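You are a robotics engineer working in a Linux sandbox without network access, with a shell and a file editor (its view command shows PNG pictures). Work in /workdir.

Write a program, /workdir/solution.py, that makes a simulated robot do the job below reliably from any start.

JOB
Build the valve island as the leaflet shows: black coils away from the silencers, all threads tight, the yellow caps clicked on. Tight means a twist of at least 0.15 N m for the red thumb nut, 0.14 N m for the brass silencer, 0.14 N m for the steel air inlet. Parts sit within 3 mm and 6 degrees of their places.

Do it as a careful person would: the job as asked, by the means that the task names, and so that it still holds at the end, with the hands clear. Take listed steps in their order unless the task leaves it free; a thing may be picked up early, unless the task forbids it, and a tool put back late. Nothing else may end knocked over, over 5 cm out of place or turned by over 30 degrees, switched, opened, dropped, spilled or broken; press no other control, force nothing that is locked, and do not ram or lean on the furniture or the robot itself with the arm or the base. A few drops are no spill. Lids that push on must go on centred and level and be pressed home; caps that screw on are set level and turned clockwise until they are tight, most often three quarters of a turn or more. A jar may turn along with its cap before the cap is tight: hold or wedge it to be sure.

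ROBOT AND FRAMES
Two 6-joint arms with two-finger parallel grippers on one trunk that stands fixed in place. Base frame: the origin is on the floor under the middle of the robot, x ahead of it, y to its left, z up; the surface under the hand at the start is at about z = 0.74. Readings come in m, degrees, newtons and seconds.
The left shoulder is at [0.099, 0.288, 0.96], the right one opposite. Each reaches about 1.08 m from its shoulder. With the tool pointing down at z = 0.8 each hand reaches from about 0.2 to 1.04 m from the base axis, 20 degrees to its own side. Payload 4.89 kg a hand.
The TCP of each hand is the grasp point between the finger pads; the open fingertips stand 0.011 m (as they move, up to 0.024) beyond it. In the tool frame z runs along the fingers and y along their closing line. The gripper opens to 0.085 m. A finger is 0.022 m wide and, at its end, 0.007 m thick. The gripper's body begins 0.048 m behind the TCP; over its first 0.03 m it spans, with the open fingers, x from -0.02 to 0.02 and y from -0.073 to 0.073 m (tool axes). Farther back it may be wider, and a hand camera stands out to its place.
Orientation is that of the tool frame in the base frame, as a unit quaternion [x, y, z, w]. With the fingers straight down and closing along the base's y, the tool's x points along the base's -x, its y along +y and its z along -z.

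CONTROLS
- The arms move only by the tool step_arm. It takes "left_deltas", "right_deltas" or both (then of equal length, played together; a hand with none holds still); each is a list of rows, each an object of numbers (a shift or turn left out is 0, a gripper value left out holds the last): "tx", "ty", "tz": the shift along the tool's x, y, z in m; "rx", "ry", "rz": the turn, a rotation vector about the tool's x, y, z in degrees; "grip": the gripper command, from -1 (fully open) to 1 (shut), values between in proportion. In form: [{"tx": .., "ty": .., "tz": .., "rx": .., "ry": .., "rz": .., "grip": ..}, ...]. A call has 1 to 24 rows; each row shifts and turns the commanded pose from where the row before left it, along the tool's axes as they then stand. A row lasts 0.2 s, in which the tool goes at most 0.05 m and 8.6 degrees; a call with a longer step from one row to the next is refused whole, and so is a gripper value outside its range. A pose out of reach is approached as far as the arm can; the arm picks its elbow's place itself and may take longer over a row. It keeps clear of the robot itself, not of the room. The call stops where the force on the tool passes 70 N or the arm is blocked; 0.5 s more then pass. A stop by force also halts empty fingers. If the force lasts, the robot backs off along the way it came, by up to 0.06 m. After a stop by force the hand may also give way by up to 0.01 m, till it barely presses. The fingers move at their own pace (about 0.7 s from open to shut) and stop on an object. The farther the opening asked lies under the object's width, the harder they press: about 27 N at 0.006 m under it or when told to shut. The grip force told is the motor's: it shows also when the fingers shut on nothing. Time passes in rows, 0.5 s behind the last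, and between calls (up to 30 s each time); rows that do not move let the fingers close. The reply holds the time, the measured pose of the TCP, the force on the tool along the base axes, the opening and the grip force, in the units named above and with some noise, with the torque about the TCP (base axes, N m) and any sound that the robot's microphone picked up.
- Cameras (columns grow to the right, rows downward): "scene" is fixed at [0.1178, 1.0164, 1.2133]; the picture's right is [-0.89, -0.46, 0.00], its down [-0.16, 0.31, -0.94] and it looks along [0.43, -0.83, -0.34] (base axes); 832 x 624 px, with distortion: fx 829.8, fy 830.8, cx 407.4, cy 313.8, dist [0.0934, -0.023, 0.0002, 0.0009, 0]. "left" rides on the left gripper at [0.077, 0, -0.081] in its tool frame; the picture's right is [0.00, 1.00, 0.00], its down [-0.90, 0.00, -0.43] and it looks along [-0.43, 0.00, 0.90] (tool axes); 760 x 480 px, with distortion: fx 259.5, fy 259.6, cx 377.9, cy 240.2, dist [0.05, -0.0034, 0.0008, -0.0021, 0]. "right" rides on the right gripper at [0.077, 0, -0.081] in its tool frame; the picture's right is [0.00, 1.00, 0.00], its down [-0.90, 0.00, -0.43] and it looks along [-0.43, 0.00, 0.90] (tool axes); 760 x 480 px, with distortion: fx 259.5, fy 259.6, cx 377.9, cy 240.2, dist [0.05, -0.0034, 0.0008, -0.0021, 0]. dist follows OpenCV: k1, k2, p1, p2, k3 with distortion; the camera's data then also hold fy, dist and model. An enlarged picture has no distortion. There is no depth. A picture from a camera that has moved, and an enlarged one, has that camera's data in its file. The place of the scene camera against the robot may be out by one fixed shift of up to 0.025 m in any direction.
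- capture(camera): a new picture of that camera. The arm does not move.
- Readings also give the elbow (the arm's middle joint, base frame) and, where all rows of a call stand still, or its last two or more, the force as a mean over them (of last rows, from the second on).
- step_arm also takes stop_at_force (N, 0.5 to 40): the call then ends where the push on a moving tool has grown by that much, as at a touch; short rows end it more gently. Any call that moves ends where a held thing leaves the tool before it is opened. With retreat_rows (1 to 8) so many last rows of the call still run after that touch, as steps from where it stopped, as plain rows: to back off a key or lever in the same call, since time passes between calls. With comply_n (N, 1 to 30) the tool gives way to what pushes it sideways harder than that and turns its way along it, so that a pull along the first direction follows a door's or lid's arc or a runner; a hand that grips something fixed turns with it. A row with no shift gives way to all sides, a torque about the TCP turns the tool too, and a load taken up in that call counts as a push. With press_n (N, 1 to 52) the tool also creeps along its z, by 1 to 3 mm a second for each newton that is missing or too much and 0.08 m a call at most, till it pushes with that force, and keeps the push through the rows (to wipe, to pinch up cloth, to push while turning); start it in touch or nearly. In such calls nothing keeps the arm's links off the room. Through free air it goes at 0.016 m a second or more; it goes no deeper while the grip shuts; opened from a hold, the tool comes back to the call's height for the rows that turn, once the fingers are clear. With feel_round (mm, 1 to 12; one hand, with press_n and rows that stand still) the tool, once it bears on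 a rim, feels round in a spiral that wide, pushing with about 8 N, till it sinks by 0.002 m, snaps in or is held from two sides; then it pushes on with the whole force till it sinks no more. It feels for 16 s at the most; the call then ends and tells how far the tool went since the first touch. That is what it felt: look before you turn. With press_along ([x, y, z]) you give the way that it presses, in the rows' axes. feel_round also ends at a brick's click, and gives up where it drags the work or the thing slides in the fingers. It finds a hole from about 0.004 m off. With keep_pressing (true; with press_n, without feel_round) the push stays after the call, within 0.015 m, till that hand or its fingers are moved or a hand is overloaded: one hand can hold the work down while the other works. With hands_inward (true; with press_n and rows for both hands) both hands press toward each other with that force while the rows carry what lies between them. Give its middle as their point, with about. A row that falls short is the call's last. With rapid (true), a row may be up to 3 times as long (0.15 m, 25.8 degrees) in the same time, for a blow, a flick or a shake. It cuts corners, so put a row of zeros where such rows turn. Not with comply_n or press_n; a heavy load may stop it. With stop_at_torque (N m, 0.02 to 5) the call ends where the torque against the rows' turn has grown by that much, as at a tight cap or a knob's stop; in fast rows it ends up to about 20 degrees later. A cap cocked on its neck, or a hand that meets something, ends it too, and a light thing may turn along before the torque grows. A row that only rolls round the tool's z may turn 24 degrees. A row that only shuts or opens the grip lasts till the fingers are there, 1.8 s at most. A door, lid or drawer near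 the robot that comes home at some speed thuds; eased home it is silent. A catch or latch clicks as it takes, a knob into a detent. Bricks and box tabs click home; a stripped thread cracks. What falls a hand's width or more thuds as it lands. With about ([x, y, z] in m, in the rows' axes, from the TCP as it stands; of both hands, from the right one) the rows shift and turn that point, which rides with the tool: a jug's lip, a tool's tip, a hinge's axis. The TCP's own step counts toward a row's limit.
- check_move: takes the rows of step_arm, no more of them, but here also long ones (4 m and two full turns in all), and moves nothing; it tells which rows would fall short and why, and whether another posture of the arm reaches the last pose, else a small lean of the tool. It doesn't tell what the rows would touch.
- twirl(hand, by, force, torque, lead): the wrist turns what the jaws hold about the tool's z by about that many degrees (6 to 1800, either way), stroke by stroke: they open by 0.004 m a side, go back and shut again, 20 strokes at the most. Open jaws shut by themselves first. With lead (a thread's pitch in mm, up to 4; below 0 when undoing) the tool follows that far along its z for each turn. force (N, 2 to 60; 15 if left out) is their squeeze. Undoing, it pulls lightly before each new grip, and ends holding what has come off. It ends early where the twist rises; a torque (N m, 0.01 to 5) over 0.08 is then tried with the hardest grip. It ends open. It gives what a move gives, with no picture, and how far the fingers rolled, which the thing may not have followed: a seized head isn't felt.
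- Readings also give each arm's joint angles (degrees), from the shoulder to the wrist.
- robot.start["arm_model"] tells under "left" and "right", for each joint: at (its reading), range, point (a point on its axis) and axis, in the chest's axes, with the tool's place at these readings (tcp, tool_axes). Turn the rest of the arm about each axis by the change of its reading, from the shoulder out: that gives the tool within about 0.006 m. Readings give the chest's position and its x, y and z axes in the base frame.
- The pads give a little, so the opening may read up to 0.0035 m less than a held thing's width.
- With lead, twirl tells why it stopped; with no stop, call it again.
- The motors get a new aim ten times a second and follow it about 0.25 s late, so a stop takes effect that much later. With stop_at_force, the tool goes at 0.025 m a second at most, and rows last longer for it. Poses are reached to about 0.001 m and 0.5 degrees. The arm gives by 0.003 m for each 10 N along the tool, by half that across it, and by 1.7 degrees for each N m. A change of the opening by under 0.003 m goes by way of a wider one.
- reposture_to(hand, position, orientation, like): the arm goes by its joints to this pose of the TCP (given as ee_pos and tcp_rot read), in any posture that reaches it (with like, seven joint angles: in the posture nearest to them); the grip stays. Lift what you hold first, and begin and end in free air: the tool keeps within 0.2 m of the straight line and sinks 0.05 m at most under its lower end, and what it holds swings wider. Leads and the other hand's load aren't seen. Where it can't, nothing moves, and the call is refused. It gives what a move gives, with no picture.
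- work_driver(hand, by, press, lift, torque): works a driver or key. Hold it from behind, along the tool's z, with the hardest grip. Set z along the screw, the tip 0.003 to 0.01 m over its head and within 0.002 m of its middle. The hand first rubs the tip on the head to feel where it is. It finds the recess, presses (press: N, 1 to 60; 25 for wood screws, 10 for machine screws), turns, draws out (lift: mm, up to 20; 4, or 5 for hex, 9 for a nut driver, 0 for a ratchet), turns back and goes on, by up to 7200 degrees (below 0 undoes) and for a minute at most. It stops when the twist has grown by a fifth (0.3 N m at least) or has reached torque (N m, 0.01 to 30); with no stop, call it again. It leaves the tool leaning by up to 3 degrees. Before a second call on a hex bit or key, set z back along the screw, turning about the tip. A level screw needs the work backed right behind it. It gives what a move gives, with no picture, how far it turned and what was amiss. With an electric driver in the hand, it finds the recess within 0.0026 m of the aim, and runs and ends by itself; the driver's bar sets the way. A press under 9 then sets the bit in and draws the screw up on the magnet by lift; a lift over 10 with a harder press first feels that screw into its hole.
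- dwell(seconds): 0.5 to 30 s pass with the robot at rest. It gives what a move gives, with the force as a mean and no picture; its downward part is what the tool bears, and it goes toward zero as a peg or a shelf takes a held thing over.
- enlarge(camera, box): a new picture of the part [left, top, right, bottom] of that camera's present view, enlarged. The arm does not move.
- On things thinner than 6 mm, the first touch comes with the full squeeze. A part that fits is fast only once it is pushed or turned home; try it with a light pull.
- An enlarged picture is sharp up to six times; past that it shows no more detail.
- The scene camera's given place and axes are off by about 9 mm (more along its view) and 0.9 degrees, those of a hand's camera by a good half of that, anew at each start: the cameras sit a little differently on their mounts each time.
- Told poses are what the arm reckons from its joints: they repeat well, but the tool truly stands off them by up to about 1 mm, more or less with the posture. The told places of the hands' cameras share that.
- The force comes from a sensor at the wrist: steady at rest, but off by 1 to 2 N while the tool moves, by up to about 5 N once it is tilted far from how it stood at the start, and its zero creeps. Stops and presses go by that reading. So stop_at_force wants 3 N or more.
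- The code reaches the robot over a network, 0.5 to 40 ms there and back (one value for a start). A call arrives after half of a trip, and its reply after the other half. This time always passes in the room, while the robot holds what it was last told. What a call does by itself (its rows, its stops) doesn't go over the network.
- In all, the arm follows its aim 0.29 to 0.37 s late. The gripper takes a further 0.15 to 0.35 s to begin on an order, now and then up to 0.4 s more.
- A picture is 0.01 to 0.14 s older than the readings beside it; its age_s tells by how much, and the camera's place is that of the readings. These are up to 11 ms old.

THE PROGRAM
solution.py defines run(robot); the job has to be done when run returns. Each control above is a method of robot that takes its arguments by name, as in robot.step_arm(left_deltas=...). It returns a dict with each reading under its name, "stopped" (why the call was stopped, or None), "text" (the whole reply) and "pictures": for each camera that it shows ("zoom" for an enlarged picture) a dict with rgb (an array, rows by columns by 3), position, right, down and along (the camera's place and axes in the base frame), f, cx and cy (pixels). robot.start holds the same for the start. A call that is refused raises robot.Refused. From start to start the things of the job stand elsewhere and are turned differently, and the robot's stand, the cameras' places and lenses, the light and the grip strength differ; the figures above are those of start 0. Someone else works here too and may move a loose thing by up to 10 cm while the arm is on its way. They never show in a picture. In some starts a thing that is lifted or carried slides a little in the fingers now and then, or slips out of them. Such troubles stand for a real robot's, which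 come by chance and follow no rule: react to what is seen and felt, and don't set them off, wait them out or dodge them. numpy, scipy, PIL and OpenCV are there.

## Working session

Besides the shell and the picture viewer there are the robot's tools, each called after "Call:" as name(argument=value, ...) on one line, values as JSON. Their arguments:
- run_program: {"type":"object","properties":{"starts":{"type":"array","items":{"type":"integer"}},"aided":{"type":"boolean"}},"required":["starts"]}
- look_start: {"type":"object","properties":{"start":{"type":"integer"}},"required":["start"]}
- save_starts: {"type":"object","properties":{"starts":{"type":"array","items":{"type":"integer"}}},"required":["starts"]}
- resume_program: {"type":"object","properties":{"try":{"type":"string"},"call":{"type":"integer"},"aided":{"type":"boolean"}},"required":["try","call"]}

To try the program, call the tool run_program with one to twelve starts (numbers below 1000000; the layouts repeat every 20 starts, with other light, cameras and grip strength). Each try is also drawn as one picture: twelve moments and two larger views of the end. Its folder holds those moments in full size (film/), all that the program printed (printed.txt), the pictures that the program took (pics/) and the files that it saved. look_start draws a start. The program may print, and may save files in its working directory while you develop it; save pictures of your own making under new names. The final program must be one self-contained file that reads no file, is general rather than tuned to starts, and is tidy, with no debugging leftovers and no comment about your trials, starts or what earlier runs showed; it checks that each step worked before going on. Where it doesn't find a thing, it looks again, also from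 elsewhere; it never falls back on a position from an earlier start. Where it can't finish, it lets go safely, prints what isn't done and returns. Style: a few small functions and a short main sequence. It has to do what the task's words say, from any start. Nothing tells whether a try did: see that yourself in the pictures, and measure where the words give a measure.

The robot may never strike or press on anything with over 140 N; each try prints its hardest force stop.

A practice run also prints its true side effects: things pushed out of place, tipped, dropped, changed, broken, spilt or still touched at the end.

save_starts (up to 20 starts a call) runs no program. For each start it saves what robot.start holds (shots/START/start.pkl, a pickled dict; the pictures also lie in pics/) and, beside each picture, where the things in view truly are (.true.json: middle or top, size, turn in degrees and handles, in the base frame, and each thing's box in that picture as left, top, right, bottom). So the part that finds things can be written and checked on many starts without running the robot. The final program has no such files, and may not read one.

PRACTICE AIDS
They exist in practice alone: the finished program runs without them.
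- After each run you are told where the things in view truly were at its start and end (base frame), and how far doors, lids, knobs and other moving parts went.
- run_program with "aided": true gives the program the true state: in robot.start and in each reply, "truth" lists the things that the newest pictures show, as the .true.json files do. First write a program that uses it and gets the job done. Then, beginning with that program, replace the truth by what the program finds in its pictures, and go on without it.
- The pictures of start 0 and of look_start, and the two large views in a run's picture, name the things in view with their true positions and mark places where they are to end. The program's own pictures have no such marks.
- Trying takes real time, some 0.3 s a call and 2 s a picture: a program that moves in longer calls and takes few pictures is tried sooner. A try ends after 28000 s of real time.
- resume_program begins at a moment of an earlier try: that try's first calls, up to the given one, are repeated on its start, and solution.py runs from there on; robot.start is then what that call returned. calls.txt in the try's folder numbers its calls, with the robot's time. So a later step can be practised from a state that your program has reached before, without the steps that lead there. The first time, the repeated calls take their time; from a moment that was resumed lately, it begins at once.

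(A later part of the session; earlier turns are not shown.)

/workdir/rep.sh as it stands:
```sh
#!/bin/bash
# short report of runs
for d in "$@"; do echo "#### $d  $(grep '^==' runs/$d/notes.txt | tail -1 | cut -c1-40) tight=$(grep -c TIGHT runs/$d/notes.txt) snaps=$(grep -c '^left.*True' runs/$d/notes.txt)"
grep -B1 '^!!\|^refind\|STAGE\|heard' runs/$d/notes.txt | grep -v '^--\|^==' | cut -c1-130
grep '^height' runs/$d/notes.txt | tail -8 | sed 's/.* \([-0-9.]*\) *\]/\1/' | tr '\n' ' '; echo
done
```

```bash
cd /workdir && ./rep.sh 022_start31; grep -n "70 N\|passed\|overload" runs/022_start31/log.txt | cut -c1-400
```

```text
#### 022_start31  == cp757 t=1888 cpu=216 v161 step 19 sig tight=7 snaps=4
take right v41 [ 963.15 -308.31  750.47] t100 s0.75 w24/38 slant 105 STAGE
take left v43 [522.83 -40.95 750.89] t103 s0.78 w24/32 slant 45 STAGE
take left v80 [735.42 433.39 750.06] t87 s0.65 w72/84 slant 45 STAGE
take left v82 [518.36  39.73 754.64] t0 s0.75 w72/85 slant 0 
!! Setback: the blanking block sits badly in the jaws.
refind 0.65 [0.09 0.2  0.07] 0.080930496642031
take right v98 [ 791.96 -414.47  745.09] t1 s0.81 w14/28 slant 0 
!! Setback: the jaws missed the clamp bar.
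refind 0.6 [-0.2   0.96  0.  ] 0.13260521746411058
!! Setback: the clamp bar is not where it seemed to be.
refind 0.67 [-0.12 -0.1   0.  ] 0.017157200970567388
0.42 -0.83 0.09 -0.04 -0.56 -0.78 -0.12 -0.27 
485:485 1091.8 r step_arm n=1  pos [ 791.8 -413.5  775.7] F [-0.2, -0.7, 1.9] M [0.11, 0.08, 0.0] open 0.0 | stops so far: 1, the hardest at 70 N stopped in row 1 (right hand): the force on the tool passed its limit at 70 N (the readings are from after the stop); the commanded pose is now the measured one
486:486 1093.0 r step_arm n=1  pos [ 791.8 -413.5  775.6] F [0.6, -0.9, 0.1] M [0.12, 0.09, 0.01] open 28.1 | stops so far: 1, the hardest at 70 N
487:487 1094.5 r step_arm n=4  pos [ 791.9 -412.3  825.5] F [0.2, -0.7, -0.4] M [0.1, 0.04, -0.01] open 28.1 | stops so far: 1, the hardest at 70 N
488:488 1096.2 r step_arm n=5  pos [ 791.9 -412.4 1020.3] F [0.3, -0.7, -0.3] M [0.11, 0.05, 0.0] open 28.1 | stops so far: 1, the hardest at 70 N
489:489 1099.2 r step_arm n=12  pos [ 694.5   20.  1060.2] F [0.4, -0.7, -0.2] M [0.1, 0.07, 0.0] open 28.1 | stops so far: 1, the hardest at 70 N
491:491 1102.5 r step_arm n=1  pos [ 694.4   19.9 1060.4] F [0.4, -0.5, -0.2] M [0.08, 0.05, -0.01] open 85.3 | stops so far: 1, the hardest at 70 N
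492:492 1108.0 r step_arm n=24  pos [ 684.9 -429.3 1060. ] F [0.0, -0.3, 0.0] M [0.06, 0.01, -0.01] open 85.3 | stops so far: 1, the hardest at 70 N
493:493 1109.3 r step_arm n=3  pos [ 683.6 -485.6 1059.8] F [0.4, -0.4, 0.3] M [0.06, 0.05, -0.02] open 85.3 | stops so far: 1, the hardest at 70 N
494:494 1111.2 r step_arm n=6  pos [ 681.3 -486.3  892.4] F [0.3, -0.6, -0.1] M [0.07, 0.04, 0.01] open 85.3 | stops so far: 1, the hardest at 70 N
496:496 1112.7 r step_arm n=4  pos [ 681.7 -414.9  892.7] F [0.2, -1.0, 0.1] M [0.15, -0.01, -0.01] open 85.3 | stops so far: 1, the hardest at 70 N
498:498 1117.6 r step_arm n=1  pos [ 681.6 -415.3  892.7] F [0.2, -0.9, 0.1] M [0.12, 0.01, 0.0] open 85.3 | stops so far: 1, the hardest at 70 N
499:499 1118.7 r step_arm n=2  pos [ 681.6 -414.6  940.3] F [0.2, -0.9, -0.1] M [0.13, 0.04, -0.03] open 85.3 | stops so far: 1, the hardest at 70 N
500:500 1120.1 r step_arm n=4  pos [ 682.2 -485.1  939.8] F [0.3, -0.4, -0.2] M [0.06, 0.03, 0.01] open 85.3 | stops so far: 1, the hardest at 70 N
502:502 1121.6 r step_arm n=4  pos [ 681.8 -415.5  940.6] F [0.4, -0.6, 0.1] M [0.11, 0.04, -0.02] open 85.3 | stops so far: 1, the hardest at 70 N
504:504 1130.9 r step_arm n=1  pos [ 681.8 -415.5  940.6] F [0.3, -0.6, 0.1] M [0.09, 0.04, 0.01] open 85.3 | stops so far: 1, the hardest at 70 N
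505:505 1131.8 r step_arm n=1  pos [ 662.1 -415.3  940.3] F [0.4, -0.6, -0.1] M [0.09, 0.07, 0.0] open 85.3 | stops so far: 1, the hardest at 70 N
506:506 1133.7 r step_arm n=2  pos [ 682.9 -484.5  940.8] F [0.3, -0.5, -0.2] M [0.07, 0.02, 0.01] open 85.3 | stops so far: 1, the hardest at 70 N
507:507 1136.1 r step_arm n=4  pos [ 681.7 -486.2  892.8] F [0.2, -0.6, 0.2] M [0.08, 0.02, 0.01] open 85.3 | stops so far: 1, the hardest at 70 N
509:509 1137.6 r step_arm n=4  pos [ 681.9 -415.3  892.8] F [0.0, -0.9, 0.1] M [0.14, -0.01, -0.01] open 85.3 | stops so far: 1, the hardest at 70 N
511:511 1146.3 r step_arm n=1  pos [ 681.9 -415.5  892.8] F [0.2, -0.7, 0.1] M [0.1, 0.01, -0.01] open 85.3 | stops so far: 1, the hardest at 70 N
512:512 1147.3 r step_arm n=2  pos [ 681.6 -415.2  939.6] F [0.5, -0.5, -0.7] M [0.06, 0.07, -0.01] open 85.3 | stops so far: 1, the hardest at 70 N
513:513 1148.8 r step_arm n=4  pos [ 681.9 -485.8  940.5] F [0.4, -0.6, -0.4] M [0.1, 0.06, -0.01] open 85.3 | stops so far: 1, the hardest at 70 N
515:515 1150.3 r step_arm n=4  pos [ 681.3 -414.9  940.1] F [0.6, -0.6, 0.0] M [0.1, 0.04, -0.01] open 85.3 | stops so far: 1, the hardest at 70 N
517:517 1161.4 r step_arm n=1  pos [ 681.3 -415.1  940. ] F [0.2, -0.7, -0.1] M [0.09, 0.02, 0.01] open 85.3 | stops so far: 1, the hardest at 70 N
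518:518 1162.5 r step_arm n=2  pos [ 682.  -485.7  940.3] F [0.4, -0.5, 0.2] M [0.07, 0.06, -0.01] open 85.3 | stops so far: 1, the hardest at 70 N
519:519 1163.9 r step_arm n=4  pos [ 682.2 -485.3  892.5] F [0.4, -0.7, 0.1] M [0.11, 0.04, 0.01] open 85.3 | stops so far: 1, the hardest at 70 N
521:521 1165.4 r step_arm n=4  pos [ 682.2 -414.5  892.5] F [0.3, -0.4, -0.1] M [0.05, 0.03, -0.01] open 85.3 | stops so far: 1, the hardest at 70 N
523:523 1174.2 r step_arm n=1  pos [ 682.2 -414.7  892.4] F [0.4, -0.5, 0.3] M [0.09, 0.05, 0.02] open 85.3 | stops so far: 1, the hardest at 70 N
524:524 1175.3 r step_arm n=2  pos [ 657.3 -415.1  940.1] F [0.5, -0.7, -0.2] M [0.11, 0.05, 0.0] open 85.3 | stops so far: 1, the hardest at 70 N
525:525 1176.7 r step_arm n=4  pos [ 681.6 -485.3  939.6] F [0.0, -0.6, -0.3] M [0.09, 0.02, 0.01] open 85.3 | stops so far: 1, the hardest at 70 N
527:527 1178.2 r step_arm n=4  pos [ 682.6 -415.7  940.5] F [0.3, -0.8, 0.0] M [0.13, 0.02, 0.01] open 85.3 | stops so far: 1, the hardest at 70 N
529:529 1188.1 r step_arm n=1  pos [ 682.6 -415.7  940.4] F [0.6, -0.9, 0.1] M [0.14, 0.06, 0.0] open 85.3 | stops so far: 1, the hardest at 70 N
530:530 1189.2 r step_arm n=2  pos [ 681.9 -485.1  940.4] F [0.1, -0.3, 0.1] M [0.04, 0.01, 0.01] open 85.3 | stops so far: 1, the hardest at 70 N
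531:531 1190.6 r step_arm n=4  pos [ 681.6 -484.9  892.3] F [0.3, -0.7, 0.1] M [0.09, 0.04, 0.01] open 85.3 | stops so far: 1, the hardest at 70 N
533:533 1192.1 r step_arm n=4  pos [ 682.  -415.5  893.5] F [0.7, -1.0, -0.3] M [0.14, 0.07, 0.0] open 85.3 | stops so far: 1, the hardest at 70 N
535:535 1201.4 r step_arm n=1  pos [ 682.  -415.7  893.5] F [0.4, -0.9, -0.1] M [0.12, 0.02, 0.0] open 85.3 | stops so far: 1, the hardest at 70 N
536:536 1202.5 r step_arm n=2  pos [ 681.8 -415.5  940.1] F [0.2, -1.0, -0.5] M [0.15, 0.04, 0.0] open 85.3 | stops so far: 1, the hardest at 70 N
537:537 1203.9 r step_arm n=4  pos [ 682.  -485.5  939.7] F [0.1, -0.7, -0.1] M [0.1, 0.01, 0.0] open 85.3 | stops so far: 1, the hardest at 70 N
539:539 1205.4 r step_arm n=4  pos [ 682.1 -414.8  940.2] F [0.7, -0.8, 0.2] M [0.1, 0.06, 0.01] open 85.3 | stops so far: 1, the hardest at 70 N
541:541 1215.8 r step_arm n=1  pos [ 682.1 -415.   940.1] F [0.2, -1.0, 0.2] M [0.13, 0.0, 0.02] open 85.3 | stops so far: 1, the hardest at 70 N
542:542 1216.8 r step_arm n=2  pos [ 681.7 -485.6  940.2] F [0.7, -0.5, -0.5] M [0.07, 0.09, 0.01] open 85.3 | stops so far: 1, the hardest at 70 N
543:543 1218.3 r step_arm n=4  pos [ 682.2 -485.7  892.9] F [0.5, -0.4, 0.2] M [0.06, 0.05, 0.02] open 85.3 | stops so far: 1, the hardest at 70 N
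545:545 1219.8 r step_arm n=4  pos [ 681.5 -415.1  892.2] F [0.3, -0.4, -0.2] M [0.06, 0.02, 0.0] open 85.3 | stops so far: 1, the hardest at 70 N
547:547 1229.1 r step_arm n=1  pos [ 681.5 -415.3  892.2] F [0.4, -0.6, -0.2] M [0.08, 0.04, 0.01] open 85.3 | stops so far: 1, the hardest at 70 N
548:548 1230.2 r step_arm n=2  pos [ 681.4 -415.   939.6] F [0.5, -0.8, -0.7] M [0.1, 0.07, 0.0] open 85.3 | stops so far: 1, the hardest at 70 N
549:549 1231.6 r step_arm n=4  pos [ 681.7 -485.5  940.6] F [0.7, -0.3, -0.1] M [0.04, 0.09, 0.0] open 85.3 | stops so far: 1, the hardest at 70 N
551:551 1233.1 r step_arm n=4  pos [ 681.8 -414.5  940. ] F [0.2, -0.7, 0.3] M [0.09, 0.02, 0.01] open 85.3 | stops so far: 1, the hardest at 70 N
553:553 1240.1 r step_arm n=2  pos [ 657.7 -415.5 1020.1] F [0.3, -0.7, -0.3] M [0.09, 0.04, -0.01] open 85.3 | stops so far: 1, the hardest at 70 N
554:554 1245.6 r step_arm n=24  pos [ 688.5  -27.  1055.8] F [0.2, -0.8, -0.5] M [0.13, 0.02, 0.01] open 85.3 | stops so far: 1, the hardest at 70 N
555:555 1247.3 r step_arm n=5  pos [ 692.5   21.8 1060.3] F [0.9, -0.8, -0.3] M [0.11, 0.13, 0.02] open 85.3 | stops so far: 1, the hardest at 70 N
557:557 1249.9 r step_arm n=1  pos [ 692.5   21.7 1060.4] F [0.4, -0.9, -0.2] M [0.13, 0.07, 0.02] open 85.3 | stops so far: 1, the hardest at 70 N
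558:558 1253.8 r step_arm n=16  pos [ 723.6 -414.9 1058.8] F [0.3, -0.5, -0.4] M [0.07, 0.06, 0.0] open 85.3 | stops so far: 1, the hardest at 70 N
559:559 1255.6 r step_arm n=6  pos [ 721.9 -415.3  892. ] F [0.4, -0.3, -0.3] M [0.05, 0.05, 0.02] open 85.3 | stops so far: 1, the hardest at 70 N
561:561 1257.1 r step_arm n=4  pos [ 791.4 -414.6  892.9] F [0.1, -0.6, 0.0] M [0.07, 0.02, 0.02] open 85.3 | stops so far: 1, the hardest at 70 N
563:563 1261.2 r step_arm n=1  pos [ 791.3 -414.7  893.1] F [0.2, -0.6, -0.1] M [0.09, 0.01, 0.0] open 28.4 | stops so far: 1, the hardest at 70 N
564:564 1264.3 r step_arm n=12  pos [ 792.2 -423.9  893.4] F [0.5, -0.3, -0.1] M [0.05, 0.07, 0.02] open 28.4 | stops so far: 1, the hardest at 70 N
565:565 1265.7 r step_arm n=4  pos [ 791.4 -423.3  812.5] F [0.4, -0.5, -0.1] M [0.07, 0.04, 0.01] open 28.4 | stops so far: 1, the hardest at 70 N
566:566 1269.4 r step_arm n=15 {'stop_at_force': 6} pos [ 791.7 -423.1  773.1] F [0.4, -0.7, 0.0] M [0.1, 0.06, 0.02] open 28.4 | stops so far: 1, the hardest at 70 N
567:567 1270.9 r step_arm n=1  pos [ 791.7 -423.1  773.2] F [0.3, -0.5, 0.2] M [0.08, 0.01, 0.02] open 14.0 | stops so far: 1, the hardest at 70 N
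568:568 1273.1 r step_arm n=8 {'stop_at_force': 20} pos [ 791.2 -423.2  812.9] F [0.4, -0.6, -1.4] M [0.09, 0.04, 0.01] open 14.0 | stops so far: 1, the hardest at 70 N
569:569 1274.2 r step_arm n=2  pos [ 790.4 -424.   882.8] F [0.7, -0.7, -1.5] M [0.1, 0.07, 0.0] open 14.0 | stops so far: 1, the hardest at 70 N
570:570 1277.1 r step_arm n=11  pos [728.3  36.3 883.2] F [0.3, -0.8, -1.0] M [0.12, 0.02, 0.0] open 14.0 | stops so far: 1, the hardest at 70 N
571:571 1278.4 r step_arm n=3  pos [728.7  36.4 882.9] F [0.5, -0.8, -1.0] M [0.1, 0.05, 0.0] open 14.0 | stops so far: 1, the hardest at 70 N
573:573 1280.1 r step_arm n=1  pos [727.2  36.8 864.7] F [0.3, -0.6, -1.2] M [0.09, 0.04, 0.02] open 14.0 | stops so far: 1, the hardest at 70 N
574:574 1285.4 r step_arm n=22 {'stop_at_force': 8} pos [728.7  36.4 835.9] F [0.4, -0.4, 0.8] M [0.09, 0.18, 0.02] open 14.0 | stops so far: 1, the hardest at 70 N stopped in row 22 (right hand): the force on the tool changed by as much as was asked; the commanded pose now lies on the row's line, as far along as the tool got
575:575 1286.9 r step_arm n=1  pos [728.7  36.4 835.9] F [0.3, -0.7, -0.2] M [0.11, 0.03, 0.01] open 20.2 | stops so far: 1, the hardest at 70 N
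576:576 1288.4 r step_arm n=4  pos [728.3  36.4 886.1] F [0.7, -0.7, -0.4] M [0.11, 0.06, 0.0] open 20.2 | stops so far: 1, the hardest at 70 N
578:578 1290.7 r step_arm n=1  pos [728.3  36.4 886. ] F [0.4, -0.6, -0.3] M [0.1, 0.03, 0.0] open 85.3 | stops so far: 1, the hardest at 70 N
579:579 1292.5 r step_arm n=5  pos [ 680.2 -178.7  885.7] F [0.4, -0.6, -0.3] M [0.09, 0.05, 0.01] open 85.3 | stops so far: 1, the hardest at 70 N
580:580 1293.8 r step_arm n=3  pos [ 680.5 -179.2  840.8] F [0.5, -0.6, 0.1] M [0.09, 0.07, 0.0] open 85.3 | stops so far: 1, the hardest at 70 N
582:582 1295.3 r step_arm n=4  pos [ 669.1 -110.3  841.5] F [0.4, -0.9, -0.1] M [0.13, 0.04, 0.02] open 85.3 | stops so far: 1, the hardest at 70 N
584:584 1297.4 r step_arm n=1  pos [ 669.2 -110.5  841.6] F [0.3, -0.7, 0.0] M [0.11, 0.03, 0.01] open 38.2 | stops so far: 1, the hardest at 70 N
585:585 1298.3 r step_arm n=1  pos [ 669.8 -109.   841.8] F [0.2, -0.5, -0.4] M [0.08, 0.01, 0.01] open 38.2 | stops so far: 1, the hardest at 70 N
586:586 1299.6 r step_arm n=3  pos [ 668.9 -109.5  806.4] F [0.5, -0.6, 0.2] M [0.08, 0.05, 0.0] open 38.2 | stops so far: 1, the hardest at 70 N
587:587 1303.2 r step_arm n=15 {'stop_at_force': 6} pos [ 669.9 -108.9  766.7] F [0.1, -0.6, 0.0] M [0.07, 0.0, 0.02] open 38.2 | stops so far: 1, the hardest at 70 N
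588:588 1304.5 r step_arm n=1  pos [ 669.9 -108.9  766.7] F [0.4, -0.6, 0.2] M [0.09, 0.03, 0.02] open 23.8 | stops so far: 1, the hardest at 70 N
589:589 1306.8 r step_arm n=8 {'stop_at_force': 20} pos [ 670.3 -108.7  807.3] F [0.7, -0.3, -0.3] M [0.04, 0.09, 0.0] open 23.8 | stops so far: 1, the hardest at 70 N
590:590 1307.9 r step_arm n=2  pos [ 669.7 -109.2  876.1] F [0.5, -0.5, -0.5] M [0.06, 0.07, -0.01] open 23.8 | stops so far: 1, the hardest at 70 N
591:591 1309.5 r step_arm n=5  pos [622.4  66.  877. ] F [0.5, -0.7, -0.2] M [0.09, 0.06, 0.0] open 23.8 | stops so far: 1, the hardest at 70 N
592:592 1310.8 r step_arm n=3  pos [623.5  64.6 877. ] F [0.3, -0.9, -0.3] M [0.13, 0.02, -0.01] open 23.8 | stops so far: 1, the hardest at 70 N
594:594 1311.9 r step_arm n=1  pos [622.9  65.8 858.1] F [0.5, -0.9, -0.1] M [0.12, 0.06, 0.01] open 23.8 | stops so far: 1, the hardest at 70 N
595:595 1312.8 r step_arm n=1  pos [622.8  65.7 858.2] F [0.4, -0.6, -0.2] M [0.09, 0.04, 0.02] open 23.8 | stops so far: 1, the hardest at 70 N
596:596 1313.7 r step_arm n=1  pos [622.8  65.7 858.2] F [0.4, -0.6, -0.2] M [0.08, 0.03, 0.01] open 23.8 | stops so far: 1, the hardest at 70 N
597:597 1314.5 r step_arm n=1  pos [623.4  64.9 858.2] F [0.4, -0.5, -0.6] M [0.07, 0.05, 0.02] open 23.8 | stops so far: 1, the hardest at 70 N
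598:598 1315.4 r step_arm n=1  pos [623.3  64.8 859.3] F [0.4, -0.8, -0.6] M [0.11, 0.04, 0.0] open 23.8 | stops so far: 1, the hardest at 70 N
599:599 1318.4 r step_arm n=15 {'stop_at_force': 8} pos [623.   65.3 847.8] F [0.4, -0.9, 1.0] M [0.18, 0.06, 0.02] open 23.8 | stops so far: 1, the hardest at 70 N stopped in row 13 (right hand): the force on the tool changed by as much as was asked; the commanded pose now lies on the row's line, as far along as the tool got
600:600 1320.1 r step_arm n=1  pos [623.5  65.8 847.4] F [0.3, -0.6, 0.0] M [0.1, 0.03, 0.01] open 30.2 | stops so far: 1, the hardest at 70 N
601:601 1321.6 r step_arm n=4  pos [623.   65.5 897.8] F [0.4, -0.8, -0.6] M [0.12, 0.04, 0.0] open 30.2 | stops so far: 1, the hardest at 70 N
603:603 1323.2 r step_arm n=1  pos [623.1  65.5 897.7] F [0.4, -0.9, -0.5] M [0.14, 0.04, 0.0] open 36.4 | stops so far: 1, the hardest at 70 N
604:604 1324.5 r step_arm n=3  pos [622.5  65.2 882. ] F [0.5, -0.8, -0.2] M [0.12, 0.07, 0.02] open 36.4 | stops so far: 1, the hardest at 70 N
606:606 1327.9 r step_arm n=12 {'stop_at_force': 6} pos [623.   65.7 847.1] F [0.7, -0.9, -0.2] M [0.14, 0.08, 0.0] open 36.4 | stops so far: 1, the hardest at 70 N
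607:607 1380.2 r twirl n=0 {'by': 720.0, 'force': 15, 'torque': 0.22, 'lead': 1} pos [621.9  64.6 847.1] F [0.3, -0.8, -0.4] M [0.1, 0.04, 0.0] open 35.6 | stops so far: 1, the hardest at 70 N fingers rolled: 720.0 strokes: 6
609:609 1381.4 r step_arm n=1 {'stop_at_force': 6} pos [622.1  66.3 845.4] F [0.3, -0.8, -0.2] M [0.1, 0.03, 0.01] open 35.6 | stops so far: 1, the hardest at 70 N
< truncated lines 107-149 >
...[0.5, -0.6, -0.7] M [0.1, 0.06, 0.01] open 36.4 | stops so far: 1, the hardest at 70 N fingers rolled: 46.0 strokes: 2 stopped: the twist at the wrist rose to the torque asked for
667:667 1734.1 r step_arm n=1  pos [622.3  65.5 841.6] F [0.6, -1.0, -0.7] M [0.14, 0.07, 0.02] open 36.4 | stops so far: 1, the hardest at 70 N
668:668 1735.5 r step_arm n=4  pos [622.1  65.4 891.1] F [0.1, -0.9, -1.3] M [0.12, 0.01, -0.01] open 36.4 | stops so far: 1, the hardest at 70 N
669:669 1736.5 r step_arm n=1  pos [622.1  65.5 891.5] F [0.3, -0.8, -1.1] M [0.11, 0.04, 0.0] open 36.4 | stops so far: 1, the hardest at 70 N
670:670 1738.2 r step_arm n=5  pos [834.6   7.4 891.5] F [0.5, -0.8, -1.0] M [0.1, 0.07, 0.01] open 36.4 | stops so far: 1, the hardest at 70 N
671:671 1739.4 r step_arm n=3  pos [834.5   7.9 882.3] F [0.3, -0.7, -0.5] M [0.1, 0.05, 0.01] open 36.4 | stops so far: 1, the hardest at 70 N
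673:673 1743.2 r step_arm n=14 {'stop_at_force': 6} pos [834.9   7.4 841.2] F [0.4, -0.7, -0.2] M [0.09, 0.04, 0.0] open 36.4 | stops so far: 1, the hardest at 70 N
674:674 1755.9 r twirl n=0 {'by': 720.0, 'force': 15, 'torque': 0.22, 'lead': 1} pos [834.9   7.5 841.2] F [0.2, -0.7, -0.6] M [0.09, 0.01, 0.02] open 35.6 | stops so far: 1, the hardest at 70 N fingers rolled: 0.0 strokes: 2 stopped: the twist at the wrist rose to the torque asked for
676:676 1757.1 r step_arm n=1  pos [834.9   7.5 841.2] F [0.3, -0.7, -0.7] M [0.1, 0.03, 0.01] open 35.6 | stops so far: 1, the hardest at 70 N
677:677 1758.5 r step_arm n=4  pos [834.6   7.5 891. ] F [0.4, -0.8, -0.9] M [0.11, 0.04, 0.0] open 35.6 | stops so far: 1, the hardest at 70 N
678:678 1759.4 r step_arm n=1  pos [834.7   7.5 890.8] F [0.5, -0.7, -1.0] M [0.08, 0.06, 0.01] open 35.6 | stops so far: 1, the hardest at 70 N
679:679 1761.1 r step_arm n=5  pos [622.6  66.2 890.6] F [0.6, -0.5, -0.5] M [0.07, 0.08, 0.01] open 35.6 | stops so far: 1, the hardest at 70 N
680:680 1762.4 r step_arm n=3  pos [623.4  65.8 882.8] F [0.6, -0.7, -0.7] M [0.1, 0.06, 0.01] open 35.6 | stops so far: 1, the hardest at 70 N
682:682 1766.2 r step_arm n=14 {'stop_at_force': 6} pos [623.2  66.  842. ] F [0.3, -0.7, -0.8] M [0.1, 0.02, 0.02] open 35.6 | stops so far: 1, the hardest at 70 N
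683:683 1781.0 r twirl n=0 {'by': 720.0, 'force': 15, 'torque': 0.22, 'lead': 1} pos [623.1  66.5 842. ] F [0.3, -0.7, -0.8] M [0.11, 0.02, 0.01] open 35.3 | stops so far: 1, the hardest at 70 N fingers rolled: 31.0 strokes: 2 stopped: the twist at the wrist rose to the torque asked for
685:685 1782.2 r step_arm n=1  pos [623.1  66.5 842. ] F [0.5, -0.7, -0.9] M [0.1, 0.06, 0.02] open 35.3 | stops so far: 1, the hardest at 70 N
686:686 1783.7 r step_arm n=4  pos [623.1  66.3 892.2] F [0.4, -0.3, -1.1] M [0.04, 0.05, 0.0] open 35.3 | stops so far: 1, the hardest at 70 N
687:687 1786.1 r step_arm n=1  pos [623.1  66.3 892.2] F [0.5, -0.4, -0.9] M [0.05, 0.05, -0.01] open 85.3 | stops so far: 1, the hardest at 70 N
688:688 1789.9 r step_arm n=11  pos [ 668.8 -383.2  891.9] F [0.4, -0.6, -0.9] M [0.07, 0.05, 0.01] open 85.3 | stops so far: 1, the hardest at 70 N
689:689 1791.1 r step_arm n=3  pos [ 668.1 -385.4  856.4] F [0.5, -0.3, -0.6] M [0.06, 0.07, 0.02] open 85.3 | stops so far: 1, the hardest at 70 N
691:691 1792.8 r step_arm n=4  pos [ 669.2 -314.7  855.8] F [0.1, -0.8, -0.9] M [0.1, -0.02, 0.01] open 85.3 | stops so far: 1, the hardest at 70 N
693:693 1794.6 r step_arm n=1  pos [ 668.8 -314.4  855.9] F [0.0, -0.4, -0.6] M [0.05, -0.01, 0.02] open 31.7 | stops so far: 1, the hardest at 70 N
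694:694 1795.5 r step_arm n=1  pos [ 668.8 -314.4  855.9] F [0.0, -0.5, -0.8] M [0.07, -0.04, 0.0] open 31.7 | stops so far: 1, the hardest at 70 N
695:695 1797.7 r step_arm n=3  pos [ 669.5 -315.5  816.7] F [0.3, -0.3, -0.9] M [0.06, 0.04, 0.02] open 31.7 | stops so far: 1, the hardest at 70 N
696:696 1801.4 r step_arm n=15 {'stop_at_force': 6} pos [ 669.6 -313.8  777.5] F [0.3, -0.6, -0.6] M [0.07, 0.03, 0.02] open 31.7 | stops so far: 1, the hardest at 70 N
697:697 1802.6 r step_arm n=1  pos [ 669.6 -313.8  777.5] F [0.3, -0.3, -0.9] M [0.03, 0.02, 0.03] open 18.0 | stops so far: 1, the hardest at 70 N
698:698 1804.9 r step_arm n=8 {'stop_at_force': 20} pos [ 668.7 -314.   816.3] F [0.6, -0.5, -1.1] M [0.07, 0.08, -0.02] open 18.0 | stops so far: 1, the hardest at 70 N
699:699 1806.0 r step_arm n=2  pos [ 668.2 -314.4  862.9] F [0.4, -0.6, -0.8] M [0.09, 0.04, 0.0] open 18.0 | stops so far: 1, the hardest at 70 N
700:700 1808.7 r step_arm n=10  pos [667.9  91.1 860.7] F [0.4, -0.4, -0.9] M [0.07, 0.02, 0.0] open 18.0 | stops so far: 1, the hardest at 70 N
701:701 1810.0 r step_arm n=3  pos [668.7  89.9 863.1] F [0.3, -0.4, -0.9] M [0.06, 0.02, 0.02] open 18.0 | stops so far: 1, the hardest at 70 N
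703:703 1811.2 r step_arm n=1  pos [668.5  90.  843.2] F [0.6, -0.9, -0.6] M [0.11, 0.06, 0.02] open 18.0 | stops so far: 1, the hardest at 70 N
704:704 1812.0 r step_arm n=1  pos [668.4  89.9 843.2] F [0.7, -0.7, -0.6] M [0.09, 0.07, 0.01] open 18.0 | stops so far: 1, the hardest at 70 N
705:705 1812.9 r step_arm n=1  pos [668.2  89.7 843.1] F [0.5, -0.9, -0.8] M [0.13, 0.05, 0.01] open 18.0 | stops so far: 1, the hardest at 70 N
706:706 1815.6 r step_arm n=10 {'stop_at_force': 8} pos [668.7  89.9 832.1] F [0.3, -1.0, 4.1] M [-0.03, 0.15, 0.03] open 18.0 | heard: snap stops so far: 1, the hardest at 70 N
707:707 1817.2 r step_arm n=1  pos [668.6  89.8 832.3] F [0.6, -0.3, -0.9] M [0.04, 0.07, 0.02] open 24.1 | stops so far: 1, the hardest at 70 N
708:708 1818.7 r step_arm n=4  pos [668.7  89.6 879.2] F [0.1, -0.3, -1.0] M [0.04, 0.0, 0.0] open 24.1 | stops so far: 1, the hardest at 70 N
710:710 1821.2 r step_arm n=1  pos [668.7  89.7 879.2] F [0.2, -0.5, -1.2] M [0.08, 0.01, 0.01] open 85.0 | stops so far: 1, the hardest at 70 N
711:711 1824.4 r step_arm n=12  pos [ 746.  -440.   879.2] F [0.3, 0.2, -1.1] M [-0.04, 0.03, 0.01] open 85.0 | stops so far: 1, the hardest at 70 N
712:712 1825.7 r step_arm n=3  pos [ 746.7 -439.5  855.9] F [0.2, -0.4, -0.7] M [0.06, 0.0, 0.01] open 85.0 | stops so far: 1, the hardest at 70 N
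714:714 1827.2 r step_arm n=4  pos [ 748.4 -369.8  856.1] F [0.4, -0.8, -1.0] M [0.11, 0.02, 0.02] open 85.0 | stops so far: 1, the hardest at 70 N
716:716 1829.5 r step_arm n=1  pos [ 748.5 -369.5  856.1] F [0.4, -0.8, -0.8] M [0.1, 0.04, 0.02] open 32.0 | stops so far: 1, the hardest at 70 N
717:717 1830.8 r step_arm n=3  pos [ 749.3 -369.4  817.2] F [0.5, -0.2, -0.8] M [0.03, 0.06, 0.0] open 32.0 | stops so far: 1, the hardest at 70 N
718:718 1834.4 r step_arm n=15 {'stop_at_force': 6} pos [ 749.1 -369.4  778.1] F [0.1, -0.5, -0.7] M [0.07, -0.01, 0.02] open 32.0 | stops so far: 1, the hardest at 70 N
719:719 1835.9 r step_arm n=1  pos [ 749.1 -369.4  778.1] F [0.1, -0.5, -0.9] M [0.08, 0.0, 0.03] open 17.6 | stops so far: 1, the hardest at 70 N
720:720 1838.2 r step_arm n=8 {'stop_at_force': 20} pos [ 749.2 -369.2  818.1] F [0.3, -0.5, -0.8] M [0.06, 0.02, 0.0] open 17.6 | stops so far: 1, the hardest at 70 N
721:721 1839.3 r step_arm n=2  pos [ 748.8 -369.9  887. ] F [0.6, -0.5, -1.1] M [0.06, 0.07, 0.0] open 17.6 | stops so far: 1, the hardest at 70 N
722:722 1842.2 r step_arm n=11  pos [703.3  81.6 885.7] F [0.0, -0.3, -1.1] M [0.04, -0.01, 0.01] open 17.6 | stops so far: 1, the hardest at 70 N
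723:723 1843.4 r step_arm n=3  pos [704.1  80.8 861.9] F [0.6, -0.5, -0.7] M [0.07, 0.06, 0.02] open 17.6 | stops so far: 1, the hardest at 70 N
725:725 1844.6 r step_arm n=1  pos [703.3  80.  844. ] F [0.5, -0.2, -0.8] M [0.03, 0.05, 0.02] open 17.6 | stops so far: 1, the hardest at 70 N
726:726 1845.5 r step_arm n=1  pos [702.5  80.6 843.1] F [0.4, -0.3, -0.9] M [0.04, 0.04, 0.02] open 17.6 | stops so far: 1, the hardest at 70 N
727:727 1846.4 r step_arm n=1  pos [702.7  80.4 843.3] F [0.1, -0.5, -1.0] M [0.08, 0.0, 0.01] open 17.6 | stops so far: 1, the hardest at 70 N
728:728 1847.2 r step_arm n=1  pos [703.5  81.4 843.3] F [0.3, -0.5, -0.9] M [0.07, 0.02, 0.0] open 17.6 | stops so far: 1, the hardest at 70 N
729:729 1848.1 r step_arm n=1  pos [703.3  79.9 844.3] F [0.5, -0.7, -0.9] M [0.12, 0.05, 0.01] open 17.6 | stops so far: 1, the hardest at 70 N
730:730 1851.3 r step_arm n=11 {'stop_at_force': 8} pos [703.1  81.1 832.9] F [0.9, -0.4, 0.1] M [0.01, 0.07, 0.04] open 17.6 | heard: snap stops so far: 1, the hardest at 70 N stopped in row 11 (right hand): the force on the tool changed by as much as was asked; the commanded pose now lies on the row's line, as far along as the tool got
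731:731 1852.5 r step_arm n=1  pos [703.1  81.1 832.9] F [0.6, -0.5, -0.8] M [0.09, 0.05, 0.02] open 24.5 | stops so far: 1, the hardest at 70 N
732:732 1854.0 r step_arm n=4  pos [703.1  80.8 882.7] F [0.5, -0.6, -1.0] M [0.08, 0.05, -0.02] open 24.5 | stops so far: 1, the hardest at 70 N
734:734 1856.3 r step_arm n=1  pos [703.   80.8 882.5] F [0.5, -0.6, -1.0] M [0.08, 0.04, -0.02] open 85.3 | stops so far: 1, the hardest at 70 N
735:735 1859.0 r step_arm n=10  pos [ 783.7 -334.7  881.6] F [0.1, -0.3, -0.8] M [0.03, 0.0, 0.01] open 85.3 | stops so far: 1, the hardest at 70 N
736:736 1860.3 r step_arm n=3  pos [ 783.1 -333.5  855.7] F [0.2, -0.5, -0.7] M [0.07, 0.01, 0.01] open 85.3 | stops so far: 1, the hardest at 70 N
738:738 1861.8 r step_arm n=4  pos [ 780.1 -264.8  855. ] F [0.5, -0.4, -0.9] M [0.05, 0.06, 0.01] open 85.3 | stops so far: 1, the hardest at 70 N
740:740 1863.8 r step_arm n=1  pos [ 780.1 -264.7  855. ] F [0.4, -0.3, -0.7] M [0.04, 0.05, 0.01] open 32.4 | stops so far: 1, the hardest at 70 N
741:741 1864.7 r step_arm n=1  pos [ 779.6 -263.7  855.2] F [0.2, -0.6, -0.8] M [0.08, 0.0, 0.01] open 32.4 | stops so far: 1, the hardest at 70 N
742:742 1866.0 r step_arm n=3  pos [ 779.3 -264.4  823. ] F [0.5, -0.5, -0.7] M [0.07, 0.06, 0.0] open 32.4 | stops so far: 1, the hardest at 70 N
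743:743 1869.6 r step_arm n=15 {'stop_at_force': 6} pos [ 778.9 -264.8  782.3] F [0.3, -0.2, -0.8] M [0.03, 0.03, 0.01] open 32.4 | stops so far: 1, the hardest at 70 N
744:744 1871.1 r step_arm n=1  pos [ 779.2 -264.8  782.5] F [0.4, -0.4, -0.9] M [0.06, 0.04, 0.02] open 17.6 | stops so far: 1, the hardest at 70 N
745:745 1873.6 r step_arm n=9 {'stop_at_force': 20} pos [ 779.7 -264.   822.5] F [0.4, -0.3, -1.1] M [0.04, 0.04, 0.0] open 17.6 | stops so far: 1, the hardest at 70 N
746:746 1874.5 r step_arm n=1  pos [ 780.  -264.1  866.3] F [0.4, -0.6, -1.1] M [0.09, 0.03, -0.01] open 17.6 | stops so far: 1, the hardest at 70 N
747:747 1876.7 r step_arm n=8  pos [773.6  61.8 865.8] F [0.2, -0.5, -0.9] M [0.08, 0.0, 0.01] open 17.6 | stops so far: 1, the hardest at 70 N
748:748 1878.0 r step_arm n=3  pos [772.3  61.6 867.7] F [0.4, -0.3, -0.9] M [0.04, 0.03, 0.01] open 17.6 | stops so far: 1, the hardest at 70 N
750:750 1879.2 r step_arm n=1  pos [772.2  61.6 847.9] F [0.4, -0.6, -0.5] M [0.1, 0.03, 0.02] open 17.6 | stops so far: 1, the hardest at 70 N
751:751 1880.0 r step_arm n=1  pos [772.2  61.6 847.9] F [0.3, -0.8, -0.6] M [0.11, 0.01, 0.01] open 17.6 | stops so far: 1, the hardest at 70 N
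752:752 1880.9 r step_arm n=1  pos [772.2  61.6 847.9] F [0.5, -0.6, -0.7] M [0.09, 0.04, 0.01] open 17.6 | stops so far: 1, the hardest at 70 N
753:753 1881.8 r step_arm n=1  pos [771.8  61.2 848.2] F [0.3, -0.5, -0.7] M [0.08, 0.02, 0.02] open 17.6 | stops so far: 1, the hardest at 70 N
754:754 1884.4 r step_arm n=10 {'stop_at_force': 8} pos [772.4  61.2 836.8] F [-0.5, -1.0, 7.0] M [0.0, 0.12, 0.02] open 17.6 | heard: snap stops so far: 1, the hardest at 70 N
755:755 1886.1 r step_arm n=1  pos [772.4  61.2 836.8] F [0.4, -0.3, -0.5] M [0.06, 0.03, 0.02] open 24.5 | stops so far: 1, the hardest at 70 N
756:756 1887.6 r step_arm n=4  pos [772.   61.2 883.1] F [0.1, -0.7, -1.0] M [0.1, -0.02, 0.0] open 24.5 | stops so far: 1, the hardest at 70 N
758:758 1889.7 r step_arm n=1  pos [772.   61.2 882.9] F [0.1, -0.6, -0.8] M [0.09, -0.01, 0.02] open 85.0 | stops so far: 1, the hardest at 70 N
759:759 1892.8 r step_arm n=11  pos [ 754.2 -388.9  884.6] F [0.5, 0.0, -1.1] M [0.0, 0.07, 0.02] open 85.0 | stops so far: 1, the hardest at 70 N
760:760 1894.0 r step_arm n=3  pos [ 753.1 -388.5  855.2] F [0.5, -0.4, -0.3] M [0.05, 0.04, 0.01] open 85.0 | stops so far: 1, the hardest at 70 N
762:762 1895.5 r step_arm n=4  pos [ 803.  -339.3  856.1] F [0.4, -0.3, -0.9] M [0.05, 0.03, 0.0] open 85.0 | stops so far: 1, the hardest at 70 N
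764:764 1897.4 r step_arm n=1  pos [ 803.  -339.3  856. ] F [0.2, -0.3, -0.8] M [0.05, 0.01, 0.01] open 32.4 | stops so far: 1, the hardest at 70 N
765:765 1898.3 r step_arm n=1  pos [ 803.  -339.3  856.1] F [0.1, -0.4, -0.9] M [0.05, -0.01, 0.0] open 32.4 | stops so far: 1, the hardest at 70 N
766:766 1899.5 r step_arm n=3  pos [ 803.5 -339.4  817.1] F [0.4, -0.4, -0.6] M [0.07, 0.03, 0.01] open 32.4 | stops so far: 1, the hardest at 70 N
767:767 1903.2 r step_arm n=15 {'stop_at_force': 6} pos [ 803.6 -339.7  778. ] F [0.0, -0.3, -0.6] M [0.06, -0.03, 0.02] open 32.4 | stops so far: 1, the hardest at 70 N
768:768 1904.7 r step_arm n=1  pos [ 803.6 -339.7  777.9] F [0.0, -0.8, -0.6] M [0.12, -0.01, 0.0] open 17.6 | stops so far: 1, the hardest at 70 N
769:769 1906.9 r step_arm n=8 {'stop_at_force': 20} pos [ 803.  -338.6  818.3] F [0.1, -0.4, -1.3] M [0.05, 0.0, -0.01] open 17.6 | stops so far: 1, the hardest at 70 N
770:770 1908.2 r step_arm n=2  pos [ 802.5 -338.6  887.1] F [0.0, -0.7, -0.8] M [0.1, -0.02, 0.0] open 17.6 | stops so far: 1, the hardest at 70 N
771:771 1911.4 r step_arm n=11  pos [808.5  52.4 886.8] F [0.1, -0.3, -1.3] M [0.06, -0.01, 0.0] open 17.6 | stops so far: 1, the hardest at 70 N
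772:772 1912.7 r step_arm n=3  pos [807.   52.3 862. ] F [0.2, -0.4, -0.7] M [0.06, 0.01, 0.01] open 17.6 | stops so far: 1, the hardest at 70 N
774:774 1913.9 r step_arm n=1  pos [806.7  52.6 844.1] F [0.1, -0.4, -0.7] M [0.08, -0.02, 0.01] open 17.6 | stops so far: 1, the hardest at 70 N
775:775 1916.7 r step_arm n=11 {'stop_at_force': 8} pos [807.4  52.6 832.4] F [-0.8, -0.6, 6.6] M [-0.04, 0.12, 0.02] open 17.6 | heard: snap stops so far: 1, the hardest at 70 N
776:776 1918.4 r step_arm n=1  pos [807.4  52.6 832.5] F [0.3, -0.2, -0.5] M [0.03, 0.02, 0.01] open 23.8 | stops so far: 1, the hardest at 70 N
777:777 1919.9 r step_arm n=4  pos [807.6  52.8 878.4] F [0.3, -0.4, -1.0] M [0.07, 0.04, 0.01] open 23.8 | stops so far: 1, the hardest at 70 N
779:779 1921.5 r step_arm n=4  pos [807.3  52.5 928.6] F [0.3, -0.5, -1.0] M [0.1, 0.02, 0.01] open 23.8 | stops so far: 1, the hardest at 70 N
780:780 1922.8 r step_arm n=3  pos [ 794.6   44.3 1020.1] F [0.4, -0.2, -1.2] M [0.02, 0.04, 0.0] open 23.8 | stops so far: 1, the hardest at 70 N
781:781 1926.8 r step_arm n=17  pos [ 417.8 -598.5 1060.5] F [0.1, -0.3, -0.7] M [0.04, 0.02, 0.02] open 23.8 | stops so far: 1, the hardest at 70 N
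```

```bash
cd /workdir && sed -i 's/if not l.startswith((\x27left\x27, \x27right\x27, \x27clock\x27, \x27chest\x27))/if not l.startswith((\x27left\x27, \x27right\x27, \x27clock\x27, \x27chest\x27, \x27stops so far\x27))/' hook.py && grep -c "stops so far" hook.py; sed -n 482,485p runs/022_start31/log.txt | cut -c1-150; grep -v "twirl\|^height\|^==\|refind" runs/022_start30/notes.txt | sed -n 8,62p | cut -c1-125
```

```text
1
482 1085.3 r step_arm n=1  pos [ 791.1 -413.3  894.6] F [0.4, -0.8, 0.0] M [0.11, 0.04, 0.01] open 28.1 | 
483 1086.8 r step_arm n=4  pos [ 791.1 -413.   812.2] F [0.3, -0.7, 0.0] M [0.1, 0.05, 0.01] open 28.1 | 
484 1090.5 r step_arm n=15 {'stop_at_force': 6} pos [ 791.9 -413.4  773.7] F [0.2, -0.7, 0.0] M [0.12, 0.01, 0.02] open 28.1 | 
485 1091.8 r step_arm n=1  pos [ 791.8 -413.5  775.7] F [-0.2, -0.7, 1.9] M [0.11, 0.08, 0.0] open 0.0 | stops so far: 1, the hardest at 70 N stopped 
take right v65 [ 766.03 -286.96  753.78] t0 s0.81 w24/38 slant 0 
aim v66 load 0.73 [-0.14  0.18  0.4 ] pitch -0.0 island 0.75 [-2.15  0.47] 0.06
left [ 0.35 -0.16  3.43] False
confirm 0.8 0.71 [0.18 0.21 4.5 ]
take right v72 [824.06 -62.43 762.66] t1 s0.88 w24/38 slant 0 
!! Setback: the silencer slipped out of the right hand.
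take right v75 [823.45 -60.86 763.87] t0 s0.86 w24/38 slant 0 
aim v76 load 0.72 [-0.06  0.1   0.24] pitch 0.1 island 0.75 [-0.11 -0.11] 0.02
left [ 0.29 -0.37  4.55] False
confirm 0.73 0.88 [0.09 0.58 4.5 ]
take left v82 [669.23 362.01 761.1 ] t0 s0.86 w20/34 slant 0 
aim v83 load 0.86 [-0.19  0.01  0.43] pitch 1.6 island 0.69 [ 2.78 -1.88] 0.34
left [ 0.08 -0.01 15.13] False
aim v84 load 0.87 [-0.08  0.01 -0.04] pitch -0.4 island 0.70 [-0.03  0.08] -0.12
left [ 0.17  0.45 14.33] False
aim v85 load 0.87 [ 0.03  0.   -0.05] pitch -0.1 island 0.68 [-0.05 -0.33] 0.16
left [0.24 0.5  2.12] False
!! Setback: the gasket slipped out of the left hand.
take left v88 [708.59 215.37 783.67] t23 s0.89 w20/32 slant 0 
aim v89 load 0.88 [-0.35 -0.04 -0.05] pitch -0.5 island 0.69 [ 1.79 -1.19] 0.29
left [-0.32  0.69  2.24] False
aim v90 load 0.88 [-0.02  0.13  0.38] pitch 1.0 island 0.70 [ 0.08 -0.25] -0.20
left [ 0.52  0.26 15.38] False
aim v91 load 0.88 [ 0.   -0.04 -0.08] pitch -0.2 island 0.70 [-0.14  0.29] 0.06
left [0.11 0.28 2.21] False
aim v92 load 0.88 [-0.02 -0.02  0.13] pitch 0.3 island 0.67 [-0.81 -0.62] 0.24
left [-0.58  0.15 15.19] False
!! Setback: the gasket does not go on.
take left v95 [540.39 139.44 743.99] t0 s0.85 w20/34 slant 0 
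aim v96 load 0.88 [ 0.14 -0.05 -0.55] pitch -0.2 island 0.68 [ 1.75 -0.95] 0.20
left [-0.23  0.61  2.33] False
aim v97 load 0.88 [ 0.03  0.01 -0.16] pitch -0.2 island 0.68 [ 0.22 -0.2 ] -0.04
left [ 0.18  0.02 15.34] False
aim v98 load 0.87 [ 0.02  0.01 -0.05] pitch -0.1 island 0.70 [-0.25  0.37] 0.04
left [0.44 0.32 2.17] False
aim v99 load 0.87 [-0.02  0.    0.01] pitch -0.0 island 0.70 [ 0.1  -0.19] -0.02
left [ 0.18  0.48 16.13] False
!! Setback: the gasket does not go on.
take left v102 [539.96 140.14 743.55] t0 s0.85 w20/34 slant 0 
aim v103 load 0.87 [ 0.25  0.08 -1.03] pitch -0.2 island 0.70 [ 1.94 -1.23] 0.26
left [ 0.09  0.53 14.81] False
aim v104 load 0.88 [ 0.1  -0.01 -0.2 ] pitch -0.2 island 0.69 [-0.07  0.12] -0.03
left [ 0.33  0.51 14.34] False
aim v105 load 0.88 [-0.01 -0.01 -0.02] pitch 0.0 island 0.71 [ 0.03 -0.04] 0.02
left [0.5  0.32 2.47] False
aim v106 load 0.88 [-0.   -0.02  0.05] pitch 0.2 island 0.71 [ 0.29 -0.28] -0.07
left [-1.15  0.65 14.76] False
!! Setback: the gasket does not go on.
take left v109 [540.64 139.35 743.59] t0 s0.84 w20/34 slant 0 
aim v110 load 0.87 [ 0.45 -0.15 -1.12] pitch -0.5 island 0.70 [ 1.69 -1.09] 0.20
left [0.41 0.58 2.07] False
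aim v111 load 0.87 [ 0.1   0.09 -0.21] pitch -0.3 island 0.68 [ 0.43 -0.59] -0.10
left [-0.31  0.35 14.18] False
aim v112 load 0.88 [ 0.02  0.06 -0.17] pitch -0.4 island 0.70 [-0.41  0.22] -0.04
left [-0.08  0.54 14.16] False
```

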